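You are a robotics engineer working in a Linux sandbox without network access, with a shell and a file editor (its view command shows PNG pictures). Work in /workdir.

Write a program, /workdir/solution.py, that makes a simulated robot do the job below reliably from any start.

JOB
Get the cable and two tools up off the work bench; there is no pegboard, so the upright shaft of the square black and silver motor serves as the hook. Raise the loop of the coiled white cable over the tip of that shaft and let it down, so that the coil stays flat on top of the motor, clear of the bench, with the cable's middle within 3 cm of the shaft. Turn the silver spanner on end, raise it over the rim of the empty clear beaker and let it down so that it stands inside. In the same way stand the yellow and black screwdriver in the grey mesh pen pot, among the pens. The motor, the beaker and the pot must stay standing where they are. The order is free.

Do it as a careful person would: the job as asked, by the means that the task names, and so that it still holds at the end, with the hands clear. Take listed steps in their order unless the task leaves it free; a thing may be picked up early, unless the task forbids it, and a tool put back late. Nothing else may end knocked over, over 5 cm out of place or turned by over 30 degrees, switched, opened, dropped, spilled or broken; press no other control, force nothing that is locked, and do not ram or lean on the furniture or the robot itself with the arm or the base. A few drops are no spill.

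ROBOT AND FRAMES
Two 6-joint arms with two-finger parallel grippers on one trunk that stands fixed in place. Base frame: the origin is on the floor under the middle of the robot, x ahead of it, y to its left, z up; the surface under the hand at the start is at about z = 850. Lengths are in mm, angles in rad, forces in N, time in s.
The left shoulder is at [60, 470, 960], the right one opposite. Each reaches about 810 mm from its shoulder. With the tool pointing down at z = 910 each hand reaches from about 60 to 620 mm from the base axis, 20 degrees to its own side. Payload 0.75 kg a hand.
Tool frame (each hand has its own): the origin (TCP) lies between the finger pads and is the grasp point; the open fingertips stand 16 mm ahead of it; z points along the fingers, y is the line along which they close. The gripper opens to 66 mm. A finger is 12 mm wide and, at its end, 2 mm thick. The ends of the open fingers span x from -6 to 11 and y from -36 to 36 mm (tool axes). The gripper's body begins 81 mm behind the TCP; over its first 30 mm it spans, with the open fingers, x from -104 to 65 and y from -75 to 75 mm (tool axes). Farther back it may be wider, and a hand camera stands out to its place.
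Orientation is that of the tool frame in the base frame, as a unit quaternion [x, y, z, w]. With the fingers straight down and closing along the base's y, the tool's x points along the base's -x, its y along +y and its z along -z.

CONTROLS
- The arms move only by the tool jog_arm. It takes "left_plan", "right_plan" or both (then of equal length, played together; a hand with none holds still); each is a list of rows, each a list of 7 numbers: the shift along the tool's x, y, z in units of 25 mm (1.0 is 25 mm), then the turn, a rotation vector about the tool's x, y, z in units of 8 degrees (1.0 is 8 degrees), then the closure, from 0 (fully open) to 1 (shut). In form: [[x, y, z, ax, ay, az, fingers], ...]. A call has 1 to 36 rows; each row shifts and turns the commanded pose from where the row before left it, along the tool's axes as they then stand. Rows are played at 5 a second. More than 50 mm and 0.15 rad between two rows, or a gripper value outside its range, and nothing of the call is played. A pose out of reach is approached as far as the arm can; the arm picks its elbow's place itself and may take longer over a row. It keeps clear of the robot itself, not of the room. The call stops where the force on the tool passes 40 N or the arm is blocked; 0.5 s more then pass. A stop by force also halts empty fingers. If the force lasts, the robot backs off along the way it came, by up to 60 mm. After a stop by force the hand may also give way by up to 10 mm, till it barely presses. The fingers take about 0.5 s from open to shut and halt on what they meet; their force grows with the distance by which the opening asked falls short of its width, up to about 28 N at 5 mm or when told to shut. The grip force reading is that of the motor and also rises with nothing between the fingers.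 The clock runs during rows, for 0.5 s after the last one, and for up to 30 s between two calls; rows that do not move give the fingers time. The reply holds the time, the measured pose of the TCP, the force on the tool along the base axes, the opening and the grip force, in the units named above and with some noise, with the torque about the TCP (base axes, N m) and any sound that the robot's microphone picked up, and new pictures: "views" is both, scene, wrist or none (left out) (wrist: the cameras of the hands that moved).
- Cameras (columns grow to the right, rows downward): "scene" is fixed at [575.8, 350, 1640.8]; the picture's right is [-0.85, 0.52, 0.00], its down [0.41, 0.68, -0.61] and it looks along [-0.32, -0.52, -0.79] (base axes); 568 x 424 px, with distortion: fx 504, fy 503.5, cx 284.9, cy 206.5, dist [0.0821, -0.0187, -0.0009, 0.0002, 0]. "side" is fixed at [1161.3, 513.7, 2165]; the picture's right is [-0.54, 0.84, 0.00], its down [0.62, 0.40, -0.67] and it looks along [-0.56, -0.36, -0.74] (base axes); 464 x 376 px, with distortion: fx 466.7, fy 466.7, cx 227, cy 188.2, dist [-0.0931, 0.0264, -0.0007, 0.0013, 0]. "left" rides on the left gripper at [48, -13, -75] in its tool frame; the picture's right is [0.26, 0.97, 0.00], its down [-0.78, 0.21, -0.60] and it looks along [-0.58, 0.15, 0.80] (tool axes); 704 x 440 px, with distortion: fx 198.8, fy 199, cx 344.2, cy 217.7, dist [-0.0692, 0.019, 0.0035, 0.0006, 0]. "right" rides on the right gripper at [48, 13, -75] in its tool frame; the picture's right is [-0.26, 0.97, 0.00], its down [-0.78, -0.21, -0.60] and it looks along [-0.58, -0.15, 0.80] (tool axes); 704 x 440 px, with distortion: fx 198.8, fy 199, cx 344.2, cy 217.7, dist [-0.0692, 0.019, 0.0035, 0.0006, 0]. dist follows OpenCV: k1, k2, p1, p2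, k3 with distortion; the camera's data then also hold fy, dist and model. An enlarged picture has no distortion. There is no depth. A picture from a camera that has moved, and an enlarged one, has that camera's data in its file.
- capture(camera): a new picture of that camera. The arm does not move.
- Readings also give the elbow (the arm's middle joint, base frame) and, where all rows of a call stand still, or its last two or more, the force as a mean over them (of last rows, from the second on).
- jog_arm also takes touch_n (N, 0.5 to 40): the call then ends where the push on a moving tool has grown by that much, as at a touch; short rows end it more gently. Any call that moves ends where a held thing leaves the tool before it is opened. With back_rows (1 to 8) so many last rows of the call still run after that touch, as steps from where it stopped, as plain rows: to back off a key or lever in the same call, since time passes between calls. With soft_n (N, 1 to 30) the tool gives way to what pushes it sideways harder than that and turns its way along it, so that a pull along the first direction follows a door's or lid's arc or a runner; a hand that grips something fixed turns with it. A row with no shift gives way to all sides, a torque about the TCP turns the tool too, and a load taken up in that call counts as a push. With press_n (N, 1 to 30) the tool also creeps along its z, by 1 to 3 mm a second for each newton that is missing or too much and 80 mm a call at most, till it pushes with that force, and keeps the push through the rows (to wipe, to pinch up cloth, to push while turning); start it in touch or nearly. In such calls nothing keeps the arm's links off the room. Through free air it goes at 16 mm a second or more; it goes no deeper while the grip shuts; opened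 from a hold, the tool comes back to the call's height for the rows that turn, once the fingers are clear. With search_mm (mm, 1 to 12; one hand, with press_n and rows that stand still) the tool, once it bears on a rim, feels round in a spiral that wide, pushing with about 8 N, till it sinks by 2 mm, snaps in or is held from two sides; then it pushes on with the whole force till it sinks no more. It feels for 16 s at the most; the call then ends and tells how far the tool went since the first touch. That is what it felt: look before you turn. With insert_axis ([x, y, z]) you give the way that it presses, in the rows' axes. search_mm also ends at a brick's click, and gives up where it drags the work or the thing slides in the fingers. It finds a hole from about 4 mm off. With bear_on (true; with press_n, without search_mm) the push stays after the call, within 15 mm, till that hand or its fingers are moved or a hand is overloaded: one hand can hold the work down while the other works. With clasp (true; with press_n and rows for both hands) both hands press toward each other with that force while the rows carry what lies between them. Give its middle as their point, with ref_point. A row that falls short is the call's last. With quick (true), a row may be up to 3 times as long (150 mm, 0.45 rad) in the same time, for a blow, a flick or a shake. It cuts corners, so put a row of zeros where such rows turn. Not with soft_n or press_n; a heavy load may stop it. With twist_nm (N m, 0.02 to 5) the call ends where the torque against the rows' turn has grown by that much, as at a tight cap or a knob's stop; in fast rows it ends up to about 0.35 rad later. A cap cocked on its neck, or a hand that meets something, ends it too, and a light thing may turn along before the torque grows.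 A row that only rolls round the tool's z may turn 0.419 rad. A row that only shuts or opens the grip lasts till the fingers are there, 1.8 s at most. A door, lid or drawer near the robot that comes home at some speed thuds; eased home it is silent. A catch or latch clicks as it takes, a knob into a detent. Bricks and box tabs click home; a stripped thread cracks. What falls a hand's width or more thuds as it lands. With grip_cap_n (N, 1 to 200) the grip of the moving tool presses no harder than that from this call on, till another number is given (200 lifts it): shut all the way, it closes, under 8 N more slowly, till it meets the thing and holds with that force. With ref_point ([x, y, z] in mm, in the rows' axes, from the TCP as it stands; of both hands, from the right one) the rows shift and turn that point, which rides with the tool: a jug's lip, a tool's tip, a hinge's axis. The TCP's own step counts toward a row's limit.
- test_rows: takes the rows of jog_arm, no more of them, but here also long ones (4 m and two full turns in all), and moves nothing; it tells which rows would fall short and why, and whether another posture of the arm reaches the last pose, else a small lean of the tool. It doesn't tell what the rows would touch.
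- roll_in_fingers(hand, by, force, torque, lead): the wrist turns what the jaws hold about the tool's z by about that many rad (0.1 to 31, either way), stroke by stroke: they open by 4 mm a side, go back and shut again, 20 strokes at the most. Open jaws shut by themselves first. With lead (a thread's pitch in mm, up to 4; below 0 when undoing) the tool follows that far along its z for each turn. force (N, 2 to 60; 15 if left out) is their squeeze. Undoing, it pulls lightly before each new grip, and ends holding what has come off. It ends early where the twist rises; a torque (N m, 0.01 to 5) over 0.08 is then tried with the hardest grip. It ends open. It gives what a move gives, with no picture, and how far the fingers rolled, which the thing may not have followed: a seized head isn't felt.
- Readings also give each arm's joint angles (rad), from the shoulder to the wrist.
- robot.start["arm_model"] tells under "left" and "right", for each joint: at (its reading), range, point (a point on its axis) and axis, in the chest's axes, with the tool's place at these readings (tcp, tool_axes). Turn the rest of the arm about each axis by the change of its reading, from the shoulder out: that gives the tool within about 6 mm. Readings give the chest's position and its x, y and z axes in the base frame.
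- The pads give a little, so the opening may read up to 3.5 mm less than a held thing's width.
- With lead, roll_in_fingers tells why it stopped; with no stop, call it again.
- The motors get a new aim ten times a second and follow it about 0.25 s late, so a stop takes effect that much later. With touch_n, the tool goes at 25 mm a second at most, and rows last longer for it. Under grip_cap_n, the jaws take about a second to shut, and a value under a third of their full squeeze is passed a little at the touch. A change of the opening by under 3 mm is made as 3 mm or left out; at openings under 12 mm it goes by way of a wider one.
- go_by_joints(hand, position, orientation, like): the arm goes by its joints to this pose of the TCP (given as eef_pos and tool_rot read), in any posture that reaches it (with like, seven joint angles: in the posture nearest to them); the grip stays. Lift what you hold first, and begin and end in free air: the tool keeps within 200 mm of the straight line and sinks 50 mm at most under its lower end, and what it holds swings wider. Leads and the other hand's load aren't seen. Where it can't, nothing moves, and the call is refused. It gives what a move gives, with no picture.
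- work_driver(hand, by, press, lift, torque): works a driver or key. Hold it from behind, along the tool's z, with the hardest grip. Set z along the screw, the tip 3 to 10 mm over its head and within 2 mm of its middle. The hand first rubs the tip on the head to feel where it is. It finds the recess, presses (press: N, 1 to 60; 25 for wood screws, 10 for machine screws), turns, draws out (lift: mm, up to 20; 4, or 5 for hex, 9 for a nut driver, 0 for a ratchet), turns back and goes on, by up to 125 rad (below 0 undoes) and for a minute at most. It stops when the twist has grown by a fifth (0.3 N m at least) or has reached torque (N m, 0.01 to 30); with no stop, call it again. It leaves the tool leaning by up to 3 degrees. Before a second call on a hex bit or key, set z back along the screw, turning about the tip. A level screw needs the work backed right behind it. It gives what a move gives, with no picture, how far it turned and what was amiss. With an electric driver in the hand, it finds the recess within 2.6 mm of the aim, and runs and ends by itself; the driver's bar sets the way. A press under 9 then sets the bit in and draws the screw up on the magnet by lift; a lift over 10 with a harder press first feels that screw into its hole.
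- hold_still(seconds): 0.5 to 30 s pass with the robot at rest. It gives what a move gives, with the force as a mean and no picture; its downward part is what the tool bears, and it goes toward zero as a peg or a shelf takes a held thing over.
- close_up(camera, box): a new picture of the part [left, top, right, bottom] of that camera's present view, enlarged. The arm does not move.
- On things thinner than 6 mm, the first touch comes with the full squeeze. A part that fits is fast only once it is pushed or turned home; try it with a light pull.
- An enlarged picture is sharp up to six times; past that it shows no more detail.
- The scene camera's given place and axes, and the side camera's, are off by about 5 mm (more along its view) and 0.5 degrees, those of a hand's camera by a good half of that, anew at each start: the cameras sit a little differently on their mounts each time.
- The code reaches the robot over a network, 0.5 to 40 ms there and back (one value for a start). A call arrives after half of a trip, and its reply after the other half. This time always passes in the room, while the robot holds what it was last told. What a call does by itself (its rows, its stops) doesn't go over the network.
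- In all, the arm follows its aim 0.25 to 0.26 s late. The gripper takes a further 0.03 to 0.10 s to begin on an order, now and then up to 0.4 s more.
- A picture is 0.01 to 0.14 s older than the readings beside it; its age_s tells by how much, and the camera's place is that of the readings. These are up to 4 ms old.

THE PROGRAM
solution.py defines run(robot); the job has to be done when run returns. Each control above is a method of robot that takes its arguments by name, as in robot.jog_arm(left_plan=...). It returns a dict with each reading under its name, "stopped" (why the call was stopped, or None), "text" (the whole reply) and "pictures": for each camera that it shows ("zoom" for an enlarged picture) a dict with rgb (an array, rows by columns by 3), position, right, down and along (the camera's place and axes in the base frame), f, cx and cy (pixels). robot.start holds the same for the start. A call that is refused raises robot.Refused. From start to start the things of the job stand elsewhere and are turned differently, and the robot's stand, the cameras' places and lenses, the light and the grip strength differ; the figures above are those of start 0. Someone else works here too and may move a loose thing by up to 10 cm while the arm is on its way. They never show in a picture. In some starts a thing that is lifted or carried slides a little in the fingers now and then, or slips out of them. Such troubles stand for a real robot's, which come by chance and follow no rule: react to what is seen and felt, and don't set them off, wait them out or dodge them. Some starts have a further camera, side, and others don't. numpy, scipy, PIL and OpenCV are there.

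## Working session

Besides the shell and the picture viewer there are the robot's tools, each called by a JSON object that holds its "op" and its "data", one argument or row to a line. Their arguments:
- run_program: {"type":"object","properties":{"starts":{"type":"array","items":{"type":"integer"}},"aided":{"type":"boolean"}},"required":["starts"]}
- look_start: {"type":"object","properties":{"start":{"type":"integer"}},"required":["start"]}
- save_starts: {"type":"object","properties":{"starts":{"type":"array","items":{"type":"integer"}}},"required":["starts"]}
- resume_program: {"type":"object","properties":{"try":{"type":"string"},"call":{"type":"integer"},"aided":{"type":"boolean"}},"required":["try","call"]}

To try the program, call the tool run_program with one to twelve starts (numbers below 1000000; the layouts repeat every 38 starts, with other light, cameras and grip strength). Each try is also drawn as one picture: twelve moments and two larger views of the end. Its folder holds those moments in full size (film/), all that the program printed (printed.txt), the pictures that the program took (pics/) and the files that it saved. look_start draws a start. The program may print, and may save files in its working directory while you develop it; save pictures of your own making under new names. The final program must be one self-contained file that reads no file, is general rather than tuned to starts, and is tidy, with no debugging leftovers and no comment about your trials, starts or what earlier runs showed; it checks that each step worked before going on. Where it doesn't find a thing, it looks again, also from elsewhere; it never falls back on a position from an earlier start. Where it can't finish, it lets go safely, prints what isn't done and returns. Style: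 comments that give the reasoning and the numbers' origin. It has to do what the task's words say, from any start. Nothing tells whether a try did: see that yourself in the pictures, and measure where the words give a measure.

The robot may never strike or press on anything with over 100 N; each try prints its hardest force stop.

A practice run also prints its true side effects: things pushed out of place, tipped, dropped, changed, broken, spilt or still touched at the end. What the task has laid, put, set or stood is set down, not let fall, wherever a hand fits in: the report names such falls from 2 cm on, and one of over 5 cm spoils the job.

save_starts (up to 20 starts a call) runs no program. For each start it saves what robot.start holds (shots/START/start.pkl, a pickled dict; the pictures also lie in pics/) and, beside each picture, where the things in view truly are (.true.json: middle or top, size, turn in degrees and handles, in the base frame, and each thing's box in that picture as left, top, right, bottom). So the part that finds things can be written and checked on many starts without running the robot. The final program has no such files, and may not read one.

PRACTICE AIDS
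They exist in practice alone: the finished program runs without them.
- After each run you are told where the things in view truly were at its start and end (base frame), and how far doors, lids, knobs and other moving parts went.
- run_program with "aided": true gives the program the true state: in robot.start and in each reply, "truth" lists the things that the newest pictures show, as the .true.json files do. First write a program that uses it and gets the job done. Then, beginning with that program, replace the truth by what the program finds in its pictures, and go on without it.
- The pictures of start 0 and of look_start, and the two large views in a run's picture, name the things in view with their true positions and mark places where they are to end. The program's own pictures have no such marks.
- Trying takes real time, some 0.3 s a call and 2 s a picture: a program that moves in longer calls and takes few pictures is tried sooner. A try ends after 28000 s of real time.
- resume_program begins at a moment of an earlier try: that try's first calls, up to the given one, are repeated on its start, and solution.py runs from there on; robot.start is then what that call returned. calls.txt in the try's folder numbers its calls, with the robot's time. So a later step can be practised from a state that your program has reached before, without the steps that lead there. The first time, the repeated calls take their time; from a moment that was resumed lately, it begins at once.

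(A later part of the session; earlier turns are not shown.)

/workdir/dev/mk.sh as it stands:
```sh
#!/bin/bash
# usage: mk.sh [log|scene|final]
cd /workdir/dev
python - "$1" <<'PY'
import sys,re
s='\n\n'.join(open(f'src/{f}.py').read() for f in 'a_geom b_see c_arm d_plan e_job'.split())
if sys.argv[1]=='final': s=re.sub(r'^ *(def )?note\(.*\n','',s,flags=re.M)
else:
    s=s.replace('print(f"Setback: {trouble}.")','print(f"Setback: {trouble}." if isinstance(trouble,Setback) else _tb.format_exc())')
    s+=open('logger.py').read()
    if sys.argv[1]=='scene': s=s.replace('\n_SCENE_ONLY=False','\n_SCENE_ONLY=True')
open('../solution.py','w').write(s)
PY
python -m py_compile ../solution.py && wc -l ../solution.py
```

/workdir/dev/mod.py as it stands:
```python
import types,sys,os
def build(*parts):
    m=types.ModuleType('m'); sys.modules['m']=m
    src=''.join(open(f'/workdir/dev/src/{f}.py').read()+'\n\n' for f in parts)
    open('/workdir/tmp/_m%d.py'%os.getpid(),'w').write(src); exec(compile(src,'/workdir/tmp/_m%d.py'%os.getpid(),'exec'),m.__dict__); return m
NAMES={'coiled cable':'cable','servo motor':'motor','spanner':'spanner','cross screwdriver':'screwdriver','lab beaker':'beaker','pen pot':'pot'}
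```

{"op": "run_program", "data": {
  "starts": [225,228,271,33,12,260],
  "aided": true
}}

```text
start 225: the program ran to its end; ended at 458 s after 243 calls; force stops 0; side effects: usb cable tipped; picture: runs/033_start225/film.png
truly, at the start (base frame, mm): coiled cable middle [303.0, -69.0, 857.0], turned -90.0 degrees; servo motor middle [471.0, -84.0, 897.0], turned 146.0 degrees; spanner middle [305.0, -264.0, 854.0], turned 88.0 degrees; beaker top [411.0, -189.0, 854.0], turned -144.0 degrees; cross screwdriver middle [354.0, 205.0, 865.0], turned 23.0 degrees; pen pot top [346.0, 49.0, 854.0], turned 100.0 degrees; ballpoint pen middle [320.0, 59.0, 924.0], turned 99.0 degrees; ballpoint pen middle [367.0, 67.0, 924.0], turned 100.0 degrees; ballpoint pen middle [351.0, 21.0, 924.0], turned 100.0 degrees; pen pot middle [346.0, 49.0, 899.0], turned 100.0 degrees; lab beaker middle [412.0, -188.0, 897.0], turned -144.0 degrees; wooden ball middle [519.0, 99.0, 879.0], turned -90.0 degrees; blue ball middle [519.0, 175.0, 882.0], turned -90.0 degrees; red ball middle [519.0, 251.0, 884.0], turned -90.0 degrees; ball tray middle [557.0, 175.0, 863.0], turned -90.0 degrees; turntable switch middle [572.0, -230.0, 905.0], turned to -25.0 degrees (shut -25.0, open 25.0)
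truly, at the end (base frame, mm): coiled cable middle [462.0, -81.0, 927.0], turned 131.0 degrees; servo motor middle [471.0, -84.0, 897.0], turned 146.0 degrees; spanner middle [403.0, -176.0, 929.0], turned -67.0 degrees; beaker top [408.0, -194.0, 854.0], turned -140.0 degrees; cross screwdriver middle [355.0, 65.0, 941.0], turned -147.0 degrees; pen pot top [342.0, 47.0, 854.0], turned 101.0 degrees; hex key middle [327.0, -500.0, 853.0], turned -90.0 degrees; ballpoint pen middle [332.0, 68.0, 921.0], turned 94.0 degrees; ballpoint pen middle [316.0, 56.0, 924.0], turned 100.0 degrees; ballpoint pen middle [347.0, 19.0, 924.0], turned 101.0 degrees; pen pot middle [342.0, 47.0, 899.0], turned 101.0 degrees; touch meter switch middle [583.0, -522.0, 910.0], turned to 25.0 degrees (shut -25.0, open 25.0); speed dial middle [578.0, -380.0, 910.0], turned to -50.0 degrees (shut -50.0, open 50.0); lab beaker middle [409.0, -193.0, 897.0], turned -140.0 degrees; jar lid middle [340.0, 630.0, 949.0], turned -90.0 degrees; red ball middle [519.0, 251.0, 884.0], turned -90.0 degrees
truly, parts that move: turntable switch turns from -25 (shut) to 25 (open) degrees: -25 at the start, -25 to -25 on the way, -25 at the end; touch meter switch turns from -25 (shut) to 25 (open) degrees: 25 at the start, 25 to 25 on the way, 25 at the end; reset button slides from 0 (shut) to 4 (open) mm: -0 at the start, -0 to -0 on the way, -0 at the end; roll timer switch turns from -25 (shut) to 25 (open) degrees: -25 at the start, -25 to -25 on the way, -25 at the end; grey bench drawer slides from 0 (shut) to 330 (open) mm: 0 at the start, 0 to 0 on the way, 0 at the end; speed dial turns from -50 (shut) to 50 (open) degrees: -50 at the start, -50 to -50 on the way, -50 at the end; zero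 button slides from 0 (shut) to 4 (open) mm: -0 at the start, -0 to -0 on the way, -0 at the end; bench scale tare button slides from 0 (shut) to 2 (open) mm: -0 at the start, -0 to -0 on the way, -0 at the end
The cable is in its place at the motor.
The spanner is in its place at the beaker.
The screwdriver is in its place at the pot.

start 228: the program ran to its end; ended at 285 s after 188 calls; force stops 0; side effects: none; picture: runs/033_start228/film.png
truly, at the start (base frame, mm): coiled cable middle [397.0, -96.0, 857.0], turned -90.0 degrees; servo motor middle [537.0, -62.0, 897.0], turned 23.0 degrees; spanner middle [282.0, -282.0, 854.0], turned -150.0 degrees; cross screwdriver middle [297.0, 136.0, 865.0], turned 135.0 degrees; pen pot top [440.0, 101.0, 854.0], turned -90.0 degrees; ballpoint pen middle [416.0, 87.0, 924.0], turned -90.0 degrees; ballpoint pen middle [440.0, 129.0, 924.0], turned -90.0 degrees; ballpoint pen middle [464.0, 87.0, 924.0], turned -90.0 degrees; pen pot middle [440.0, 101.0, 899.0], turned -90.0 degrees; turntable switch middle [522.0, -230.0, 905.0], turned to -25.0 degrees (shut -25.0, open 25.0); lab beaker middle [520.0, -164.0, 897.0], turned 47.0 degrees; wooden ball middle [552.0, 130.0, 879.0], turned -90.0 degrees; blue ball middle [552.0, 206.0, 882.0], turned -90.0 degrees; speed dial middle [528.0, -380.0, 910.0], turned to -50.0 degrees (shut -50.0, open 50.0); reset button middle [630.0, -115.0, 899.0], slid to -0.0 (shut 0.0, open 4.0); roll timer switch middle [623.0, -45.0, 900.0], turned to -25.0 degrees (shut -25.0, open 25.0)
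truly, at the end (base frame, mm): coiled cable middle [526.0, -68.0, 927.0], turned -148.0 degrees; servo motor middle [537.0, -62.0, 897.0], turned 23.0 degrees; spanner middle [540.0, -166.0, 929.0], turned 180.0 degrees; beaker top [521.0, -163.0, 854.0], turned 48.0 degrees; cross screwdriver middle [448.0, 87.0, 944.0], turned 133.0 degrees; pen pot top [440.0, 101.0, 854.0], turned -90.0 degrees; ballpoint pen middle [440.0, 129.0, 924.0], turned -89.0 degrees; hex key middle [360.0, -469.0, 853.0], turned -90.0 degrees; ballpoint pen middle [418.0, 85.0, 924.0], turned -89.0 degrees; ballpoint pen middle [449.0, 117.0, 920.0], turned -63.0 degrees; jar lid middle [290.0, 630.0, 949.0], turned -90.0 degrees; pen pot middle [440.0, 101.0, 899.0], turned -90.0 degrees; turntable switch middle [522.0, -230.0, 905.0], turned to -25.0 degrees (shut -25.0, open 25.0); speed dial middle [528.0, -380.0, 910.0], turned to -50.0 degrees (shut -50.0, open 50.0); bead jar middle [290.0, 630.0, 901.0], turned -90.0 degrees; bench scale tare button middle [514.0, 395.0, 869.0], slid to -0.0 (shut 0.0, open 2.0)
truly, parts that move: turntable switch turns from -25 (shut) to 25 (open) degrees: -25 at the start, -25 to -25 on the way, -25 at the end; speed dial turns from -50 (shut) to 50 (open) degrees: -50 at the start, -50 to -50 on the way, -50 at the end; reset button slides from 0 (shut) to 4 (open) mm: -0 at the start, -0 to -0 on the way, -0 at the end; roll timer switch turns from -25 (shut) to 25 (open) degrees: -25 at the start, -25 to -25 on the way, -25 at the end; bench scale tare button slides from 0 (shut) to 2 (open) mm: -0 at the start, -0 to -0 on the way, -0 at the end; turntable platter turns from 0 (shut) to 360 (open) degrees: 0 at the start, 0 to 0 on the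 way, 0 at the end; touch meter switch turns from -25 (shut) to 25 (open) degrees: 25 at the start, 25 to 25 on the way, 25 at the end; zero button slides from 0 (shut) to 4 (open) mm: -0 at the start, -0 to -0 on the way, -0 at the end
Setback: the beaker is nowhere to be seen.
Setback: the screwdriver is no longer under the hand.
The cable is in its place at the motor.
The spanner is in its place at the beaker.
The screwdriver is in its place at the pot.

start 271: the program ran to its end; ended at 306 s after 155 calls; force stops 0; side effects: none; picture: runs/033_start271/film.png
truly, at the start (base frame, mm): coiled cable middle [337.0, 4.0, 857.0], turned -90.0 degrees; servo motor middle [355.0, -112.0, 897.0], turned 1.0 degrees; spanner middle [275.0, -165.0, 854.0], turned -104.0 degrees; beaker top [406.0, -212.0, 854.0], turned -106.0 degrees; cross screwdriver middle [257.0, 230.0, 865.0], turned -92.0 degrees; pen pot top [353.0, 186.0, 854.0], turned 0.0 degrees; ballpoint pen middle [325.0, 186.0, 924.0], turned 0.0 degrees; ballpoint pen middle [367.0, 162.0, 924.0], turned 0.0 degrees; ballpoint pen middle [367.0, 210.0, 924.0], turned -1.0 degrees; lab beaker middle [406.0, -210.0, 897.0], turned -106.0 degrees; pen pot middle [353.0, 186.0, 899.0], turned 0.0 degrees; turntable switch middle [522.0, -180.0, 905.0], turned to -25.0 degrees (shut -25.0, open 25.0); wooden ball middle [502.0, 149.0, 879.0], turned -90.0 degrees; speed dial middle [528.0, -330.0, 910.0], turned to -50.0 degrees (shut -50.0, open 50.0); blue ball middle [502.0, 225.0, 882.0], turned -90.0 degrees; red ball middle [502.0, 301.0, 884.0], turned -90.0 degrees
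truly, at the end (base frame, mm): coiled cable middle [354.0, -102.0, 927.0], turned 73.0 degrees; servo motor middle [355.0, -112.0, 897.0], turned 1.0 degrees; spanner middle [404.0, -198.0, 930.0], turned 132.0 degrees; beaker top [417.0, -211.0, 854.0], turned -110.0 degrees; cross screwdriver middle [369.0, 195.0, 942.0], turned -153.0 degrees; pen pot top [353.0, 186.0, 854.0], turned -1.0 degrees; ballpoint pen middle [325.0, 186.0, 924.0], turned -1.0 degrees; hex key middle [310.0, -450.0, 853.0], turned -90.0 degrees; ballpoint pen middle [370.0, 212.0, 924.0], turned -2.0 degrees; ballpoint pen middle [367.0, 162.0, 924.0], turned 0.0 degrees; pen pot middle [353.0, 186.0, 899.0], turned -1.0 degrees; touch meter switch middle [533.0, -472.0, 910.0], turned to 25.0 degrees (shut -25.0, open 25.0); zero button middle [529.0, -565.0, 909.0], slid to -0.0 (shut 0.0, open 4.0); speed dial middle [528.0, -330.0, 910.0], turned to -50.0 degrees (shut -50.0, open 50.0); lab beaker middle [417.0, -210.0, 897.0], turned -110.0 degrees; red ball middle [502.0, 301.0, 884.0], turned -90.0 degrees
truly, parts that move: turntable switch turns from -25 (shut) to 25 (open) degrees: -25 at the start, -25 to -25 on the way, -25 at the end; speed dial turns from -50 (shut) to 50 (open) degrees: -50 at the start, -50 to -50 on the way, -50 at the end; reset button slides from 0 (shut) to 4 (open) mm: -0 at the start, -0 to -0 on the way, -0 at the end; roll timer switch turns from -25 (shut) to 25 (open) degrees: -25 at the start, -25 to -25 on the way, -25 at the end; grey bench drawer slides from 0 (shut) to 330 (open) mm: 0 at the start, 0 to 0 on the way, 0 at the end; bench scale tare button slides from 0 (shut) to 2 (open) mm: -0 at the start, -0 to -0 on the way, -0 at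 the end; turntable platter turns from 0 (shut) to 360 (open) degrees: 0 at the start, 0 to 0 on the way, 0 at the end; touch meter switch turns from -25 (shut) to 25 (open) degrees: 25 at the start, 25 to 25 on the way, 25 at the end
Setback: the cable is no longer under the hand.
The cable is in its place at the motor.
The spanner is in its place at the beaker.
The screwdriver is in its place at the pot.

start 33: the program ran to its end; ended at 245 s after 139 calls; force stops 0; side effects: none; picture: runs/033_start33/film.png
truly, at the start (base frame, mm): coiled cable middle [401.0, 43.0, 857.0], turned -90.0 degrees; servo motor middle [453.0, -123.0, 897.0], turned -176.0 degrees; spanner middle [276.0, -332.0, 854.0], turned -87.0 degrees; beaker top [386.0, -296.0, 854.0], turned 32.0 degrees; cross screwdriver middle [257.0, 189.0, 865.0], turned 89.0 degrees; pen pot top [382.0, 161.0, 854.0], turned 178.0 degrees; ballpoint pen middle [367.0, 137.0, 924.0], turned 178.0 degrees; ballpoint pen middle [369.0, 186.0, 924.0], turned 179.0 degrees; lab beaker middle [384.0, -297.0, 897.0], turned 32.0 degrees; ballpoint pen middle [410.0, 160.0, 924.0], turned 178.0 degrees; pen pot middle [382.0, 161.0, 899.0], turned 178.0 degrees; turntable switch middle [522.0, -230.0, 905.0], turned to -25.0 degrees (shut -25.0, open 25.0); speed dial middle [528.0, -380.0, 910.0], turned to -50.0 degrees (shut -50.0, open 50.0); wooden ball middle [505.0, 99.0, 879.0], turned -90.0 degrees; blue ball middle [505.0, 175.0, 882.0], turned -90.0 degrees; red ball middle [505.0, 251.0, 884.0], turned -90.0 degrees
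truly, at the end (base frame, mm): coiled cable middle [450.0, -131.0, 927.0], turned -106.0 degrees; servo motor middle [453.0, -123.0, 897.0], turned -175.0 degrees; spanner middle [379.0, -279.0, 929.0], turned -70.0 degrees; beaker top [386.0, -297.0, 854.0], turned 32.0 degrees; cross screwdriver middle [376.0, 142.0, 942.0], turned 99.0 degrees; pen pot top [382.0, 161.0, 854.0], turned 178.0 degrees; ballpoint pen middle [366.0, 186.0, 924.0], turned 172.0 degrees; lab beaker middle [385.0, -298.0, 897.0], turned 32.0 degrees; ballpoint pen middle [369.0, 141.0, 922.0], turned 148.0 degrees; ballpoint pen middle [410.0, 160.0, 924.0], turned 178.0 degrees; pen pot middle [382.0, 161.0, 899.0], turned 178.0 degrees; hex key middle [313.0, -500.0, 853.0], turned -90.0 degrees; jar lid middle [290.0, 630.0, 949.0], turned -90.0 degrees; red ball middle [505.0, 251.0, 884.0], turned -90.0 degrees; speed dial middle [528.0, -380.0, 910.0], turned to -50.0 degrees (shut -50.0, open 50.0); turntable switch middle [522.0, -230.0, 905.0], turned to -25.0 degrees (shut -25.0, open 25.0)
truly, parts that move: turntable switch turns from -25 (shut) to 25 (open) degrees: -25 at the start, -25 to -25 on the way, -25 at the end; speed dial turns from -50 (shut) to 50 (open) degrees: -50 at the start, -50 to -50 on the way, -50 at the end; reset button slides from 0 (shut) to 4 (open) mm: -0 at the start, -0 to -0 on the way, -0 at the end; roll timer switch turns from -25 (shut) to 25 (open) degrees: -25 at the start, -25 to -25 on the way, -25 at the end; grey bench drawer slides from 0 (shut) to 330 (open) mm: 0 at the start, 0 to 0 on the way, 0 at the end; touch meter switch turns from -25 (shut) to 25 (open) degrees: 25 at the start, 25 to 25 on the way, 25 at the end; turntable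 platter turns from 0 (shut) to 360 (open) degrees: 0 at the start, 0 to 0 on the way, 0 at the end
Setback: the right arm was stopped in row 10 (right hand): the held thing left the tool; the commanded pose is now the measured one.
The cable is in its place at the motor.
The spanner is in its place at the beaker.
The screwdriver is in its place at the pot.

start 12: the program ran to its end; ended at 206 s after 114 calls; force stops 0; side effects: none; picture: runs/033_start12/film.png
truly, at the start (base frame, mm): coiled cable middle [247.0, -74.0, 857.0], turned -90.0 degrees; servo motor middle [345.0, -101.0, 897.0], turned -142.0 degrees; spanner middle [333.0, -312.0, 854.0], turned -88.0 degrees; beaker top [437.0, -234.0, 854.0], turned -124.0 degrees; cross screwdriver middle [312.0, 211.0, 865.0], turned -30.0 degrees; pen pot top [390.0, 43.0, 854.0], turned -135.0 degrees; ballpoint pen middle [363.0, 50.0, 924.0], turned -135.0 degrees; ballpoint pen middle [397.0, 16.0, 924.0], turned -136.0 degrees; ballpoint pen middle [410.0, 63.0, 924.0], turned -135.0 degrees; pen pot middle [390.0, 43.0, 899.0], turned -135.0 degrees; wooden ball middle [500.0, 99.0, 879.0], turned -90.0 degrees; blue ball middle [500.0, 175.0, 882.0], turned -90.0 degrees; lab beaker middle [438.0, -233.0, 897.0], turned -124.0 degrees; red ball middle [500.0, 251.0, 884.0], turned -90.0 degrees; ball tray middle [538.0, 175.0, 863.0], turned -90.0 degrees; turntable switch middle [522.0, -230.0, 905.0], turned to -25.0 degrees (shut -25.0, open 25.0)
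truly, at the end (base frame, mm): coiled cable middle [339.0, -102.0, 927.0], turned -166.0 degrees; servo motor middle [345.0, -101.0, 897.0], turned -142.0 degrees; spanner middle [450.0, -246.0, 930.0], turned -42.0 degrees; cross screwdriver middle [376.0, 58.0, 940.0], turned -39.0 degrees; pen pot top [391.0, 42.0, 854.0], turned -135.0 degrees; lab beaker middle [437.0, -232.0, 897.0], turned -125.0 degrees; hex key middle [308.0, -500.0, 853.0], turned -90.0 degrees; ballpoint pen middle [369.0, 45.0, 921.0], turned -124.0 degrees; jar lid middle [290.0, 630.0, 949.0], turned -90.0 degrees; ballpoint pen middle [417.0, 45.0, 923.0], turned -134.0 degrees; red ball middle [500.0, 251.0, 884.0], turned -90.0 degrees; turntable switch middle [522.0, -230.0, 905.0], turned to -25.0 degrees (shut -25.0, open 25.0); pen pot middle [391.0, 42.0, 899.0], turned -135.0 degrees; ballpoint pen middle [411.0, 26.0, 922.0], turned -132.0 degrees; speed dial middle [528.0, -380.0, 910.0], turned to -50.0 degrees (shut -50.0, open 50.0); blue ball middle [500.0, 175.0, 882.0], turned -90.0 degrees
truly, parts that move: turntable switch turns from -25 (shut) to 25 (open) degrees: -25 at the start, -25 to -25 on the way, -25 at the end; speed dial turns from -50 (shut) to 50 (open) degrees: -50 at the start, -50 to -50 on the way, -50 at the end; grey bench drawer slides from 0 (shut) to 330 (open) mm: 0 at the start, 0 to 0 on the way, 0 at the end; roll timer switch turns from -25 (shut) to 25 (open) degrees: -25 at the start, -25 to -25 on the way, -25 at the end; reset button slides from 0 (shut) to 4 (open) mm: -0 at the start, -0 to -0 on the way, -0 at the end; turntable platter turns from 0 (shut) to 360 (open) degrees: 0 at the start, 0 to 0 on the way, 0 at the end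; touch meter switch turns from -25 (shut) to 25 (open) degrees: 25 at the start, 25 to 25 on the way, 25 at the end; bench scale tare button slides from 0 (shut) to 2 (open) mm: -0 at the start, -0 to -0 on the way, -0 at the end
The cable is in its place at the motor.
The spanner is in its place at the beaker.
The screwdriver is in its place at the pot.

start 260: the program ran to its end; ended at 201 s after 106 calls; force stops 0; side effects: none; picture: runs/033_start260/film.png
truly, at the start (base frame, mm): coiled cable middle [293.0, -15.0, 857.0], turned -90.0 degrees; servo motor middle [402.0, -121.0, 897.0], turned 36.0 degrees; spanner middle [307.0, -223.0, 854.0], turned 97.0 degrees; beaker top [398.0, -278.0, 854.0], turned -82.0 degrees; cross screwdriver middle [304.0, 196.0, 865.0], turned 176.0 degrees; pen pot top [417.0, 9.0, 854.0], turned 2.0 degrees; ballpoint pen middle [389.0, 8.0, 924.0], turned 2.0 degrees; ballpoint pen middle [430.0, 34.0, 924.0], turned 2.0 degrees; lab beaker middle [398.0, -276.0, 897.0], turned -82.0 degrees; ballpoint pen middle [432.0, -15.0, 924.0], turned 3.0 degrees; pen pot middle [417.0, 9.0, 899.0], turned 2.0 degrees; turntable switch middle [522.0, -230.0, 905.0], turned to -25.0 degrees (shut -25.0, open 25.0); speed dial middle [528.0, -380.0, 910.0], turned to -50.0 degrees (shut -50.0, open 50.0); wooden ball middle [512.0, 99.0, 879.0], turned -90.0 degrees; blue ball middle [512.0, 175.0, 882.0], turned -90.0 degrees; hex key middle [320.0, -500.0, 853.0], turned -90.0 degrees
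truly, at the end (base frame, mm): coiled cable middle [404.0, -128.0, 927.0], turned -96.0 degrees; servo motor middle [402.0, -121.0, 897.0], turned 36.0 degrees; spanner middle [409.0, -294.0, 930.0], turned -54.0 degrees; cross screwdriver middle [417.0, 24.0, 944.0], turned -109.0 degrees; pen pot top [417.0, 8.0, 854.0], turned 3.0 degrees; lab beaker middle [398.0, -276.0, 897.0], turned -82.0 degrees; hex key middle [320.0, -500.0, 853.0], turned -90.0 degrees; jar lid middle [290.0, 630.0, 949.0], turned -90.0 degrees; red ball middle [512.0, 251.0, 884.0], turned -90.0 degrees; turntable switch middle [522.0, -230.0, 905.0], turned to -25.0 degrees (shut -25.0, open 25.0); speed dial middle [528.0, -380.0, 910.0], turned to -50.0 degrees (shut -50.0, open 50.0); bead jar middle [290.0, 630.0, 901.0], turned -90.0 degrees; ballpoint pen middle [389.0, 7.0, 924.0], turned 3.0 degrees; blue ball middle [512.0, 175.0, 882.0], turned -90.0 degrees; ballpoint pen middle [433.0, -15.0, 924.0], turned 3.0 degrees; ballpoint pen middle [440.0, 4.0, 921.0], turned 5.0 degrees
truly, parts that move: turntable switch turns from -25 (shut) to 25 (open) degrees: -25 at the start, -25 to -25 on the way, -25 at the end; speed dial turns from -50 (shut) to 50 (open) degrees: -50 at the start, -50 to -50 on the way, -50 at the end; touch meter switch turns from -25 (shut) to 25 (open) degrees: 25 at the start, 25 to 25 on the way, 25 at the end; reset button slides from 0 (shut) to 4 (open) mm: -0 at the start, -0 to -0 on the way, -0 at the end; bench scale tare button slides from 0 (shut) to 2 (open) mm: -0 at the start, -0 to -0 on the way, -0 at the end; grey bench drawer slides from 0 (shut) to 330 (open) mm: 0 at the start, 0 to 0 on the way, 0 at the end; roll timer switch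 turns from -25 (shut) to 25 (open) degrees: -25 at the start, -25 to -25 on the way, -25 at the end; turntable platter turns from 0 (shut) to 360 (open) degrees: 0 at the start, 0 to 0 on the way, 0 at the end
The cable is in its place at the motor.
The spanner is in its place at the beaker.
The screwdriver is in its place at the pot.
```

View /workdir/runs/033_start225/film.png

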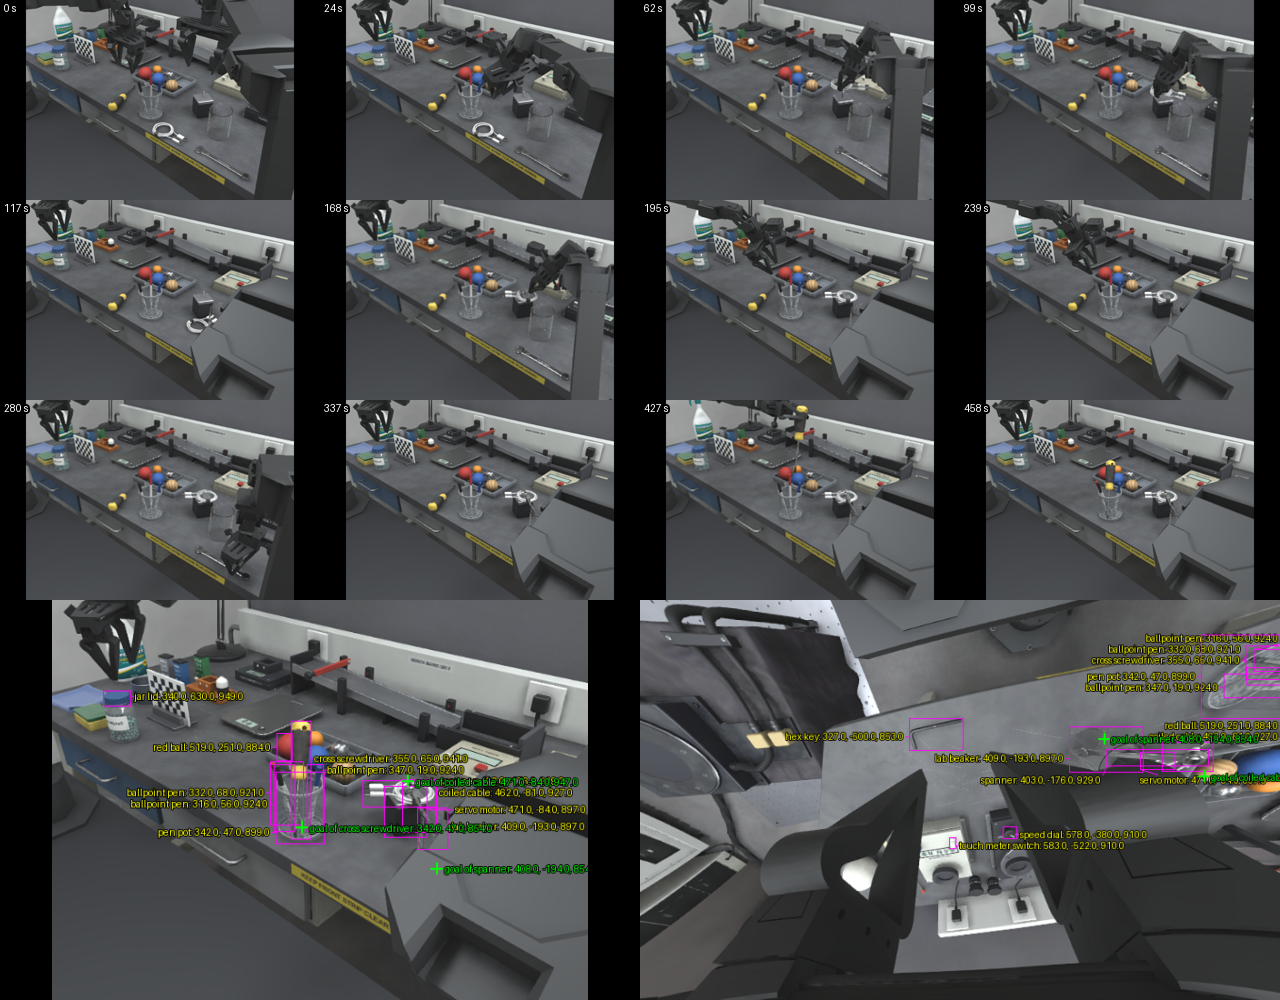

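```bash
cd /workdir/dev; cat lg.py; cat trace.py; python lg.py 033_start225 0 250 q | cut -c1-220 | head -150
```

```text
import pickle, numpy as np, cv2, sys
from util import *
from mod import NAMES
np.set_printoptions(suppress=True,precision=1,linewidth=220)
def loadlog(run):
    L=pickle.load(open(f'/workdir/runs/{run}/log.pkl','rb'))
    for e in L:
        if 'R' not in e: continue
        for c,p in e['R']['pictures'].items():
            p['rgb']=cv2.imdecode(p['rgb'],cv2.IMREAD_COLOR)
            for k in('position','right','down','along'): p[k]=np.array(p[k],float)
    return L
def fm(w):
    if isinstance(w,dict) and 'view' in w: return 'P'
    if isinstance(w,dict):
        R=w['R']; x=R[:,0]
        return '<%s az%d el%d>'%(' '.join('%.0f'%v for v in w['p']),np.degrees(np.arctan2(x[1],x[0])),np.degrees(np.arcsin(np.clip(x[2],-1,1))))
    if isinstance(w,list): return '['+' '.join(fm(x) for x in w)+']'
    if isinstance(w,(float,np.floating)): return '%.2f'%w
    return str(w)
def dump(run,a=0,b=10**6,locate=False,calls=True):
    n=0; T={}
    for e in loadlog(run):
        n=e.get('n',n)
        if 'R' in e:
            for t in e['R'].get('truth',[]):
                if t['name'] in NAMES and 'centre' in t: T[NAMES[t['name']]]=t
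        if not a<=n<=b: continue
        if e['name']=='note':
            w=e['words']
            if w[0]=='locate' and not locate: continue
            t=T.get(w[1]) if isinstance(w[1],str) else None
            print('     #',' '.join(fm(x) for x in w),'' if t is None else ' TRUE %s %d'%(np.array(t['centre']).round().astype(int),t['yaw']))
        elif not calls: continue
        elif e['name']=='jog_arm':
            s='left' if 'left_plan' in e['kw'] else 'right'; P=np.array(e['kw'][s+'_plan']); R=e['R']
            print(n,'t%.0f'%R['time'],s[0],len(P),'P' if 'press_n' in e['kw'] else '','d%.0f'%np.linalg.norm(P[:,:3].sum(0)*25),'c%.2f'%P[-1,6],np.array(R[s+'_eef_pos']),'w',R[s+'_gripper_width'],'F',np.array(R[s+'_contact_force']),(R['stopped'] or '')[:70])
        else: print(n,e['name'],*e['kw'].values())
if __name__=='__main__':
    a=sys.argv[2:]; dump(sys.argv[1],*map(int,a[:2]),locate='l' in a,calls='q' not in a)
from lg import *
run,names=sys.argv[1],sys.argv[2].split(','); a,b=map(int,sys.argv[3:5]) if len(sys.argv)>3 else (0,999)
last=None
for e in pickle.load(open(f'/workdir/runs/{run}/log.pkl','rb')):
    if 'R' not in e or not a<=e['n']<=b: continue
    s=sorted('%s %s t%d y%d'%(t['name'][-6:],np.array(t['centre']).round().astype(int),t['tilt'],t['yaw']) for t in e['R'].get('truth',[]) if any(n in t['name'] for n in names) and 'centre' in t)
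    key=[x.split(' y')[0] for x in s]
    if s and key!=last: print(e['n'],e['name'],' | '.join(s)); last=key
     # lookout cable True <308 -48 856 az-91 el0> [[0.91 <303 -60 856 az-92 el0>] [0.84 <300 -60 856 az-89 el0>] [0.54 <310 -58 856 az-98 el0>]] P <293 -120 1024 az-101 el-24>  TRUE [303 -69 857] -90
     # hover cable 0.90 1.00 <308 -48 856 az-92 el0> <306 -42 856 az-93 el0> P <278 -45 916 az-102 el-23> 0.90  TRUE [303 -69 857] -90
     # down cable -5.86 <278 -44 867 az-103 el-24> <279 -44 862 az-103 el-24>  TRUE [303 -69 857] -90
     # hover cable 0.67 0.72 <308 -48 856 az-93 el0> <308 -44 856 az-92 el0> P <279 -44 867 az-103 el-24> 0.67  TRUE [303 -69 857] -90
     # shut cable 10.70 <283 -48 867 az-103 el-24>  TRUE [301 -72 857] -97
     # sight cable 0.40 0.56 1 <465 -80 977 az-44 el0> <486 -64 977 az-49 el-2> <472 -87 850 az53 el0> [P] False <442 -100 988 az-54 el-23>  TRUE [479 -94 984] -46
     # sight cable 0.39 0.56 1 <466 -80 973 az-59 el0> <462 -87 973 az-56 el1> <472 -87 850 az53 el0> [P] False <439 -94 987 az-67 el-20>  TRUE [ 456 -111  981] -56
     # lowered cable 14.95 <439 -93 940 az-70 el-21> <438 -92 955 az-69 el-21>  TRUE [ 459 -103  951] -60
     # sight cable 0.49 0.67 1 <488 -63 926 az-59 el0> <484 -63 926 az-51 el0> <472 -87 850 az53 el0> [P] True <462 -77 940 az-69 el-21>  TRUE [ 459 -103  951] -60
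     # sight cable 0.46 0.72 1 <467 -79 979 az-60 el0> <467 -81 979 az-70 el1> <472 -87 850 az53 el0> [P] False <440 -93 992 az-78 el-21>  TRUE [ 437 -121 1002] -71
     # lowered cable 1.14 <439 -84 938 az-82 el-22> <439 -83 939 az-81 el-23>  TRUE [ 437 -117  951] -76
     # sight cable 0.44 0.56 1 <470 -75 927 az-74 el0> <465 -78 927 az-68 el0> <472 -87 850 az53 el0> [P] True <440 -82 938 az-81 el-23>  TRUE [ 437 -117  951] -76
     # standing motor [[0.63 <474 -85 850 az53 el0>]] 1.00  TRUE [471 -84 897] 146
     # in place cable 0.21  TRUE [ 415 -124  857] -14
     # lookout cable False <403 -119 856 az-12 el0> [[0.94 <413 -134 856 az-22 el0>] [0.91 <409 -136 856 az-18 el0>] [0.75 <417 -135 856 az-22 el0>]] P <339 -81 1026 az118 el-24>  TRUE [ 415 -124  857] -14
     # hover cable 0.84 1.00 <413 -134 856 az-22 el0> <409 -127 856 az-17 el0> P <385 -148 915 az127 el-32> 0.84  TRUE [ 415 -124  857] -14
     # down cable 3.72 <387 -150 867 az132 el-32> <388 -149 871 az132 el-32>  TRUE [ 415 -124  857] -14
     # hover cable 0.41 0.50 <413 -134 856 az-17 el0> <408 -130 856 az-13 el0> P <388 -149 867 az132 el-32> 0.40  TRUE [ 415 -124  857] -14
     # shut cable 11.60 <392 -152 867 az132 el-32>  TRUE [ 419 -127  857] -20
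     # sight cable 0.66 0.89 1 <483 -95 976 az120 el0> <495 -94 976 az113 el-1> <474 -85 850 az53 el0> [P] False <513 -101 987 az-89 el-32>  TRUE [474 -83 978] 124
     # lowered cable -1.56 <511 -100 935 az-86 el-32> <513 -97 934 az-86 el-32>  TRUE [462 -81 928] 130
     # sight cable 0.60 0.89 1 <481 -92 926 az119 el0> <481 -93 926 az124 el0> <474 -85 850 az53 el0> [P] True <510 -99 935 az-86 el-32>  TRUE [462 -81 928] 130
     # standing motor [[0.55 <470 -89 850 az50 el0>]] 1.00  TRUE [471 -84 897] 146
     # in place cable 0.78  TRUE [462 -81 927] 131
     # lookout spanner True <308 -271 854 az-91 el0> [[0.73 <312 -282 854 az-93 el0>] [0.73 <312 -278 854 az-94 el0>] [0.53 <313 -288 854 az84 el0>]] P <307 -267 1026 az88 el0>  TRUE [ 305 -264  854] 88
     # hover spanner 0.53 0.71 <308 -271 854 az-93 el0> <307 -264 854 az-94 el0> P <305 -312 916 az86 el0> 0.53  TRUE [ 305 -264  854] 88
     # down spanner -1.00 <305 -312 866 az85 el0> <306 -311 865 az85 el0>  TRUE [ 305 -264  854] 88
     # hover spanner 0.53 0.61 <308 -271 854 az-94 el0> <308 -267 854 az-95 el0> P <306 -311 866 az85 el0> 0.53  TRUE [ 305 -264  854] 88
     # shut spanner 11.80 <306 -315 866 az85 el0>  TRUE [ 308 -264  854] 89
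     # hand spanner 0.64 [24 10  0] 1 [P] False <400 -174 1113 az-57 el-69>  TRUE [ 409 -175 1072] -38
     # sight spanner 0.71 0.85 1 <426 -167 1071 az122 el69> <425 -164 1070 az126 el72> <412 -196 850 az0 el0> [P] False <424 -164 1113 az-57 el-69>  TRUE [ 409 -175 1072] -38
     # hand spanner 0.57 [0 2 0] 1 [P] False <399 -175 1110 az-62 el-65>  TRUE [ 384 -188 1069] -47
     # sight spanner 0.74 0.83 1 <401 -175 1067 az120 el69> <400 -179 1067 az133 el69> <412 -196 850 az0 el0> [P] False <399 -173 1110 az-62 el-65>  TRUE [ 384 -188 1069] -47
     # lowered spanner 0.09 <402 -169 979 az-73 el-65> <402 -167 980 az-73 el-65>  TRUE [ 386 -184  936] -62
     # sight spanner 0.45 0.81 1 <400 -174 936 az120 el70> <389 -171 930 az100 el78> <412 -196 850 az0 el0> [P] True <402 -167 979 az-73 el-65>  TRUE [ 386 -184  936] -62
     # standing motor [[0.52 <476 -93 850 az69 el0>]] 1.00  TRUE [471 -84 897] 146
     # in place cable 0.77  TRUE [462 -81 927] 131
     # standing beaker [[0.12 <436 -179 850 az0 el0>]] 0.45  TRUE [ 409 -193  897] -140
     # in place spanner 0.75  TRUE [ 403 -176  929] -67
     # lookout screwdriver False <356 169 865 az33 el0> [[0.90 <332 192 865 az29 el0>] [0.60 <318 187 865 az-157 el0>] [0.52 <242 142 865 az-154 el0>]] P <329 213 1024 az33 el0>  TRUE [354 205 865] 23
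     # hover screwdriver 0.44 0.27 <332 192 865 az29 el0> <334 211 865 az28 el0> P <270 157 915 az29 el0> 0.44  TRUE [354 205 865] 23
     # down screwdriver 1.60 <269 158 866 az28 el0> <269 155 868 az29 el0>  TRUE [354 205 865] 23
     # hover screwdriver 0.35 0.27 <332 192 865 az28 el0> <338 196 865 az28 el0> P <269 155 866 az29 el0> 0.35  TRUE [354 205 865] 23
     # down screwdriver 0.30 <269 158 866 az28 el0> <274 152 866 az28 el0>  TRUE [354 205 865] 23
     # hover screwdriver 0.38 0.27 <332 192 865 az28 el0> <331 194 865 az32 el0> P <274 152 866 az28 el0> 0.38  TRUE [354 205 865] 23
     # shut screwdriver 30.50 <273 154 866 az28 el0>  TRUE [355 205 865] 22
     # hand screwdriver 0.51 [-40 -44   0] 1 [P] False <416 50 1180 az172 el-70>  TRUE [ 382   38 1088] 168
     # sight screwdriver 0.66 0.88 1 <352 4 1113 az-173 el-70> <360 14 1101 az173 el-77> <346 49 850 az46 el0> [P] False <376 6 1180 az172 el-70>  TRUE [ 382   38 1088] 168
     # hand screwdriver 0.62 [ -4 -14   0] 1 [P] False <414 45 1179 az-179 el-62>  TRUE [ 410   72 1090] 179
     # sight screwdriver 0.71 0.94 1 <383 35 1103 az-175 el-69> <376 36 1113 az177 el-70> <346 49 850 az46 el0> [P] False <410 31 1179 az-179 el-62>  TRUE [ 410   72 1090] 179
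     # hand screwdriver 0.54 [ 4 -4  0] 1 [P] False <425 52 1179 az-168 el-62>  TRUE [ 428   87 1092] -170
     # sight screwdriver 0.72 1.00 1 <395 48 1113 az-173 el-70> <395 50 1113 az-165 el-69> <346 49 850 az46 el0> [P] False <429 50 1179 az-168 el-62>  TRUE [ 428   87 1092] -170
     # lowered screwdriver 113.47 <392 38 1016 az-175 el-62> <417 42 1130 az-172 el-62>  TRUE [ 411   83 1044] -177
     # hand screwdriver 0.57 [4 0 0] 1 [P] False <422 42 1177 az-178 el-63>  TRUE [ 376   46 1109] 178
     # sight screwdriver 0.71 0.88 1 <394 49 1110 az-174 el-70> <387 51 1108 az-174 el-67> <346 49 850 az46 el0> [P] False <426 42 1177 az-178 el-63>  TRUE [ 376   46 1109] 178
     # hand screwdriver 0.48 [ 4 -4  0] 1 [P] False <427 43 1184 az-176 el-66>  TRUE [ 385   49 1116] -178
     # sight screwdriver 0.77 0.88 1 <392 44 1113 az-173 el-70> <394 51 1117 az-166 el-70> <346 49 850 az46 el0> [P] False <431 39 1184 az-176 el-66>  TRUE [ 385   49 1116] -178
     # lowered screwdriver 0.52 <396 27 1016 az177 el-65> <399 25 1016 az178 el-64>  TRUE [342  39 952] 173
     # sight screwdriver 0.45 0.88 1 <362 40 951 az-172 el-69> <355 48 946 az-171 el-69> <346 49 850 az46 el0> [P] True <400 26 1016 az178 el-64>  TRUE [342  39 952] 173
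     # standing motor [[0.51 <476 -93 850 az69 el0>]] 1.00  TRUE [471 -84 897] 146
     # in place cable 0.77  TRUE [462 -81 927] 131
     # standing beaker [[0.13 <433 -180 850 az0 el0>]] 0.45  TRUE [ 409 -193  897] -140
     # in place spanner 0.75  TRUE [ 403 -176  929] -67
     # standing pot [[0.52 <342 48 850 az46 el0>]] 1.00  TRUE [342  47 899] 101
     # in place screwdriver 0.97  TRUE [355  65 941] -147
     # print The cable is in its place at the motor. 
     # print The spanner is in its place at the beaker. 
     # print The screwdriver is in its place at the pot. 
```

```bash
cd /workdir/dev; ./mk.sh log; cp -r src src_v33
```

```text
1750 ../solution.py
```

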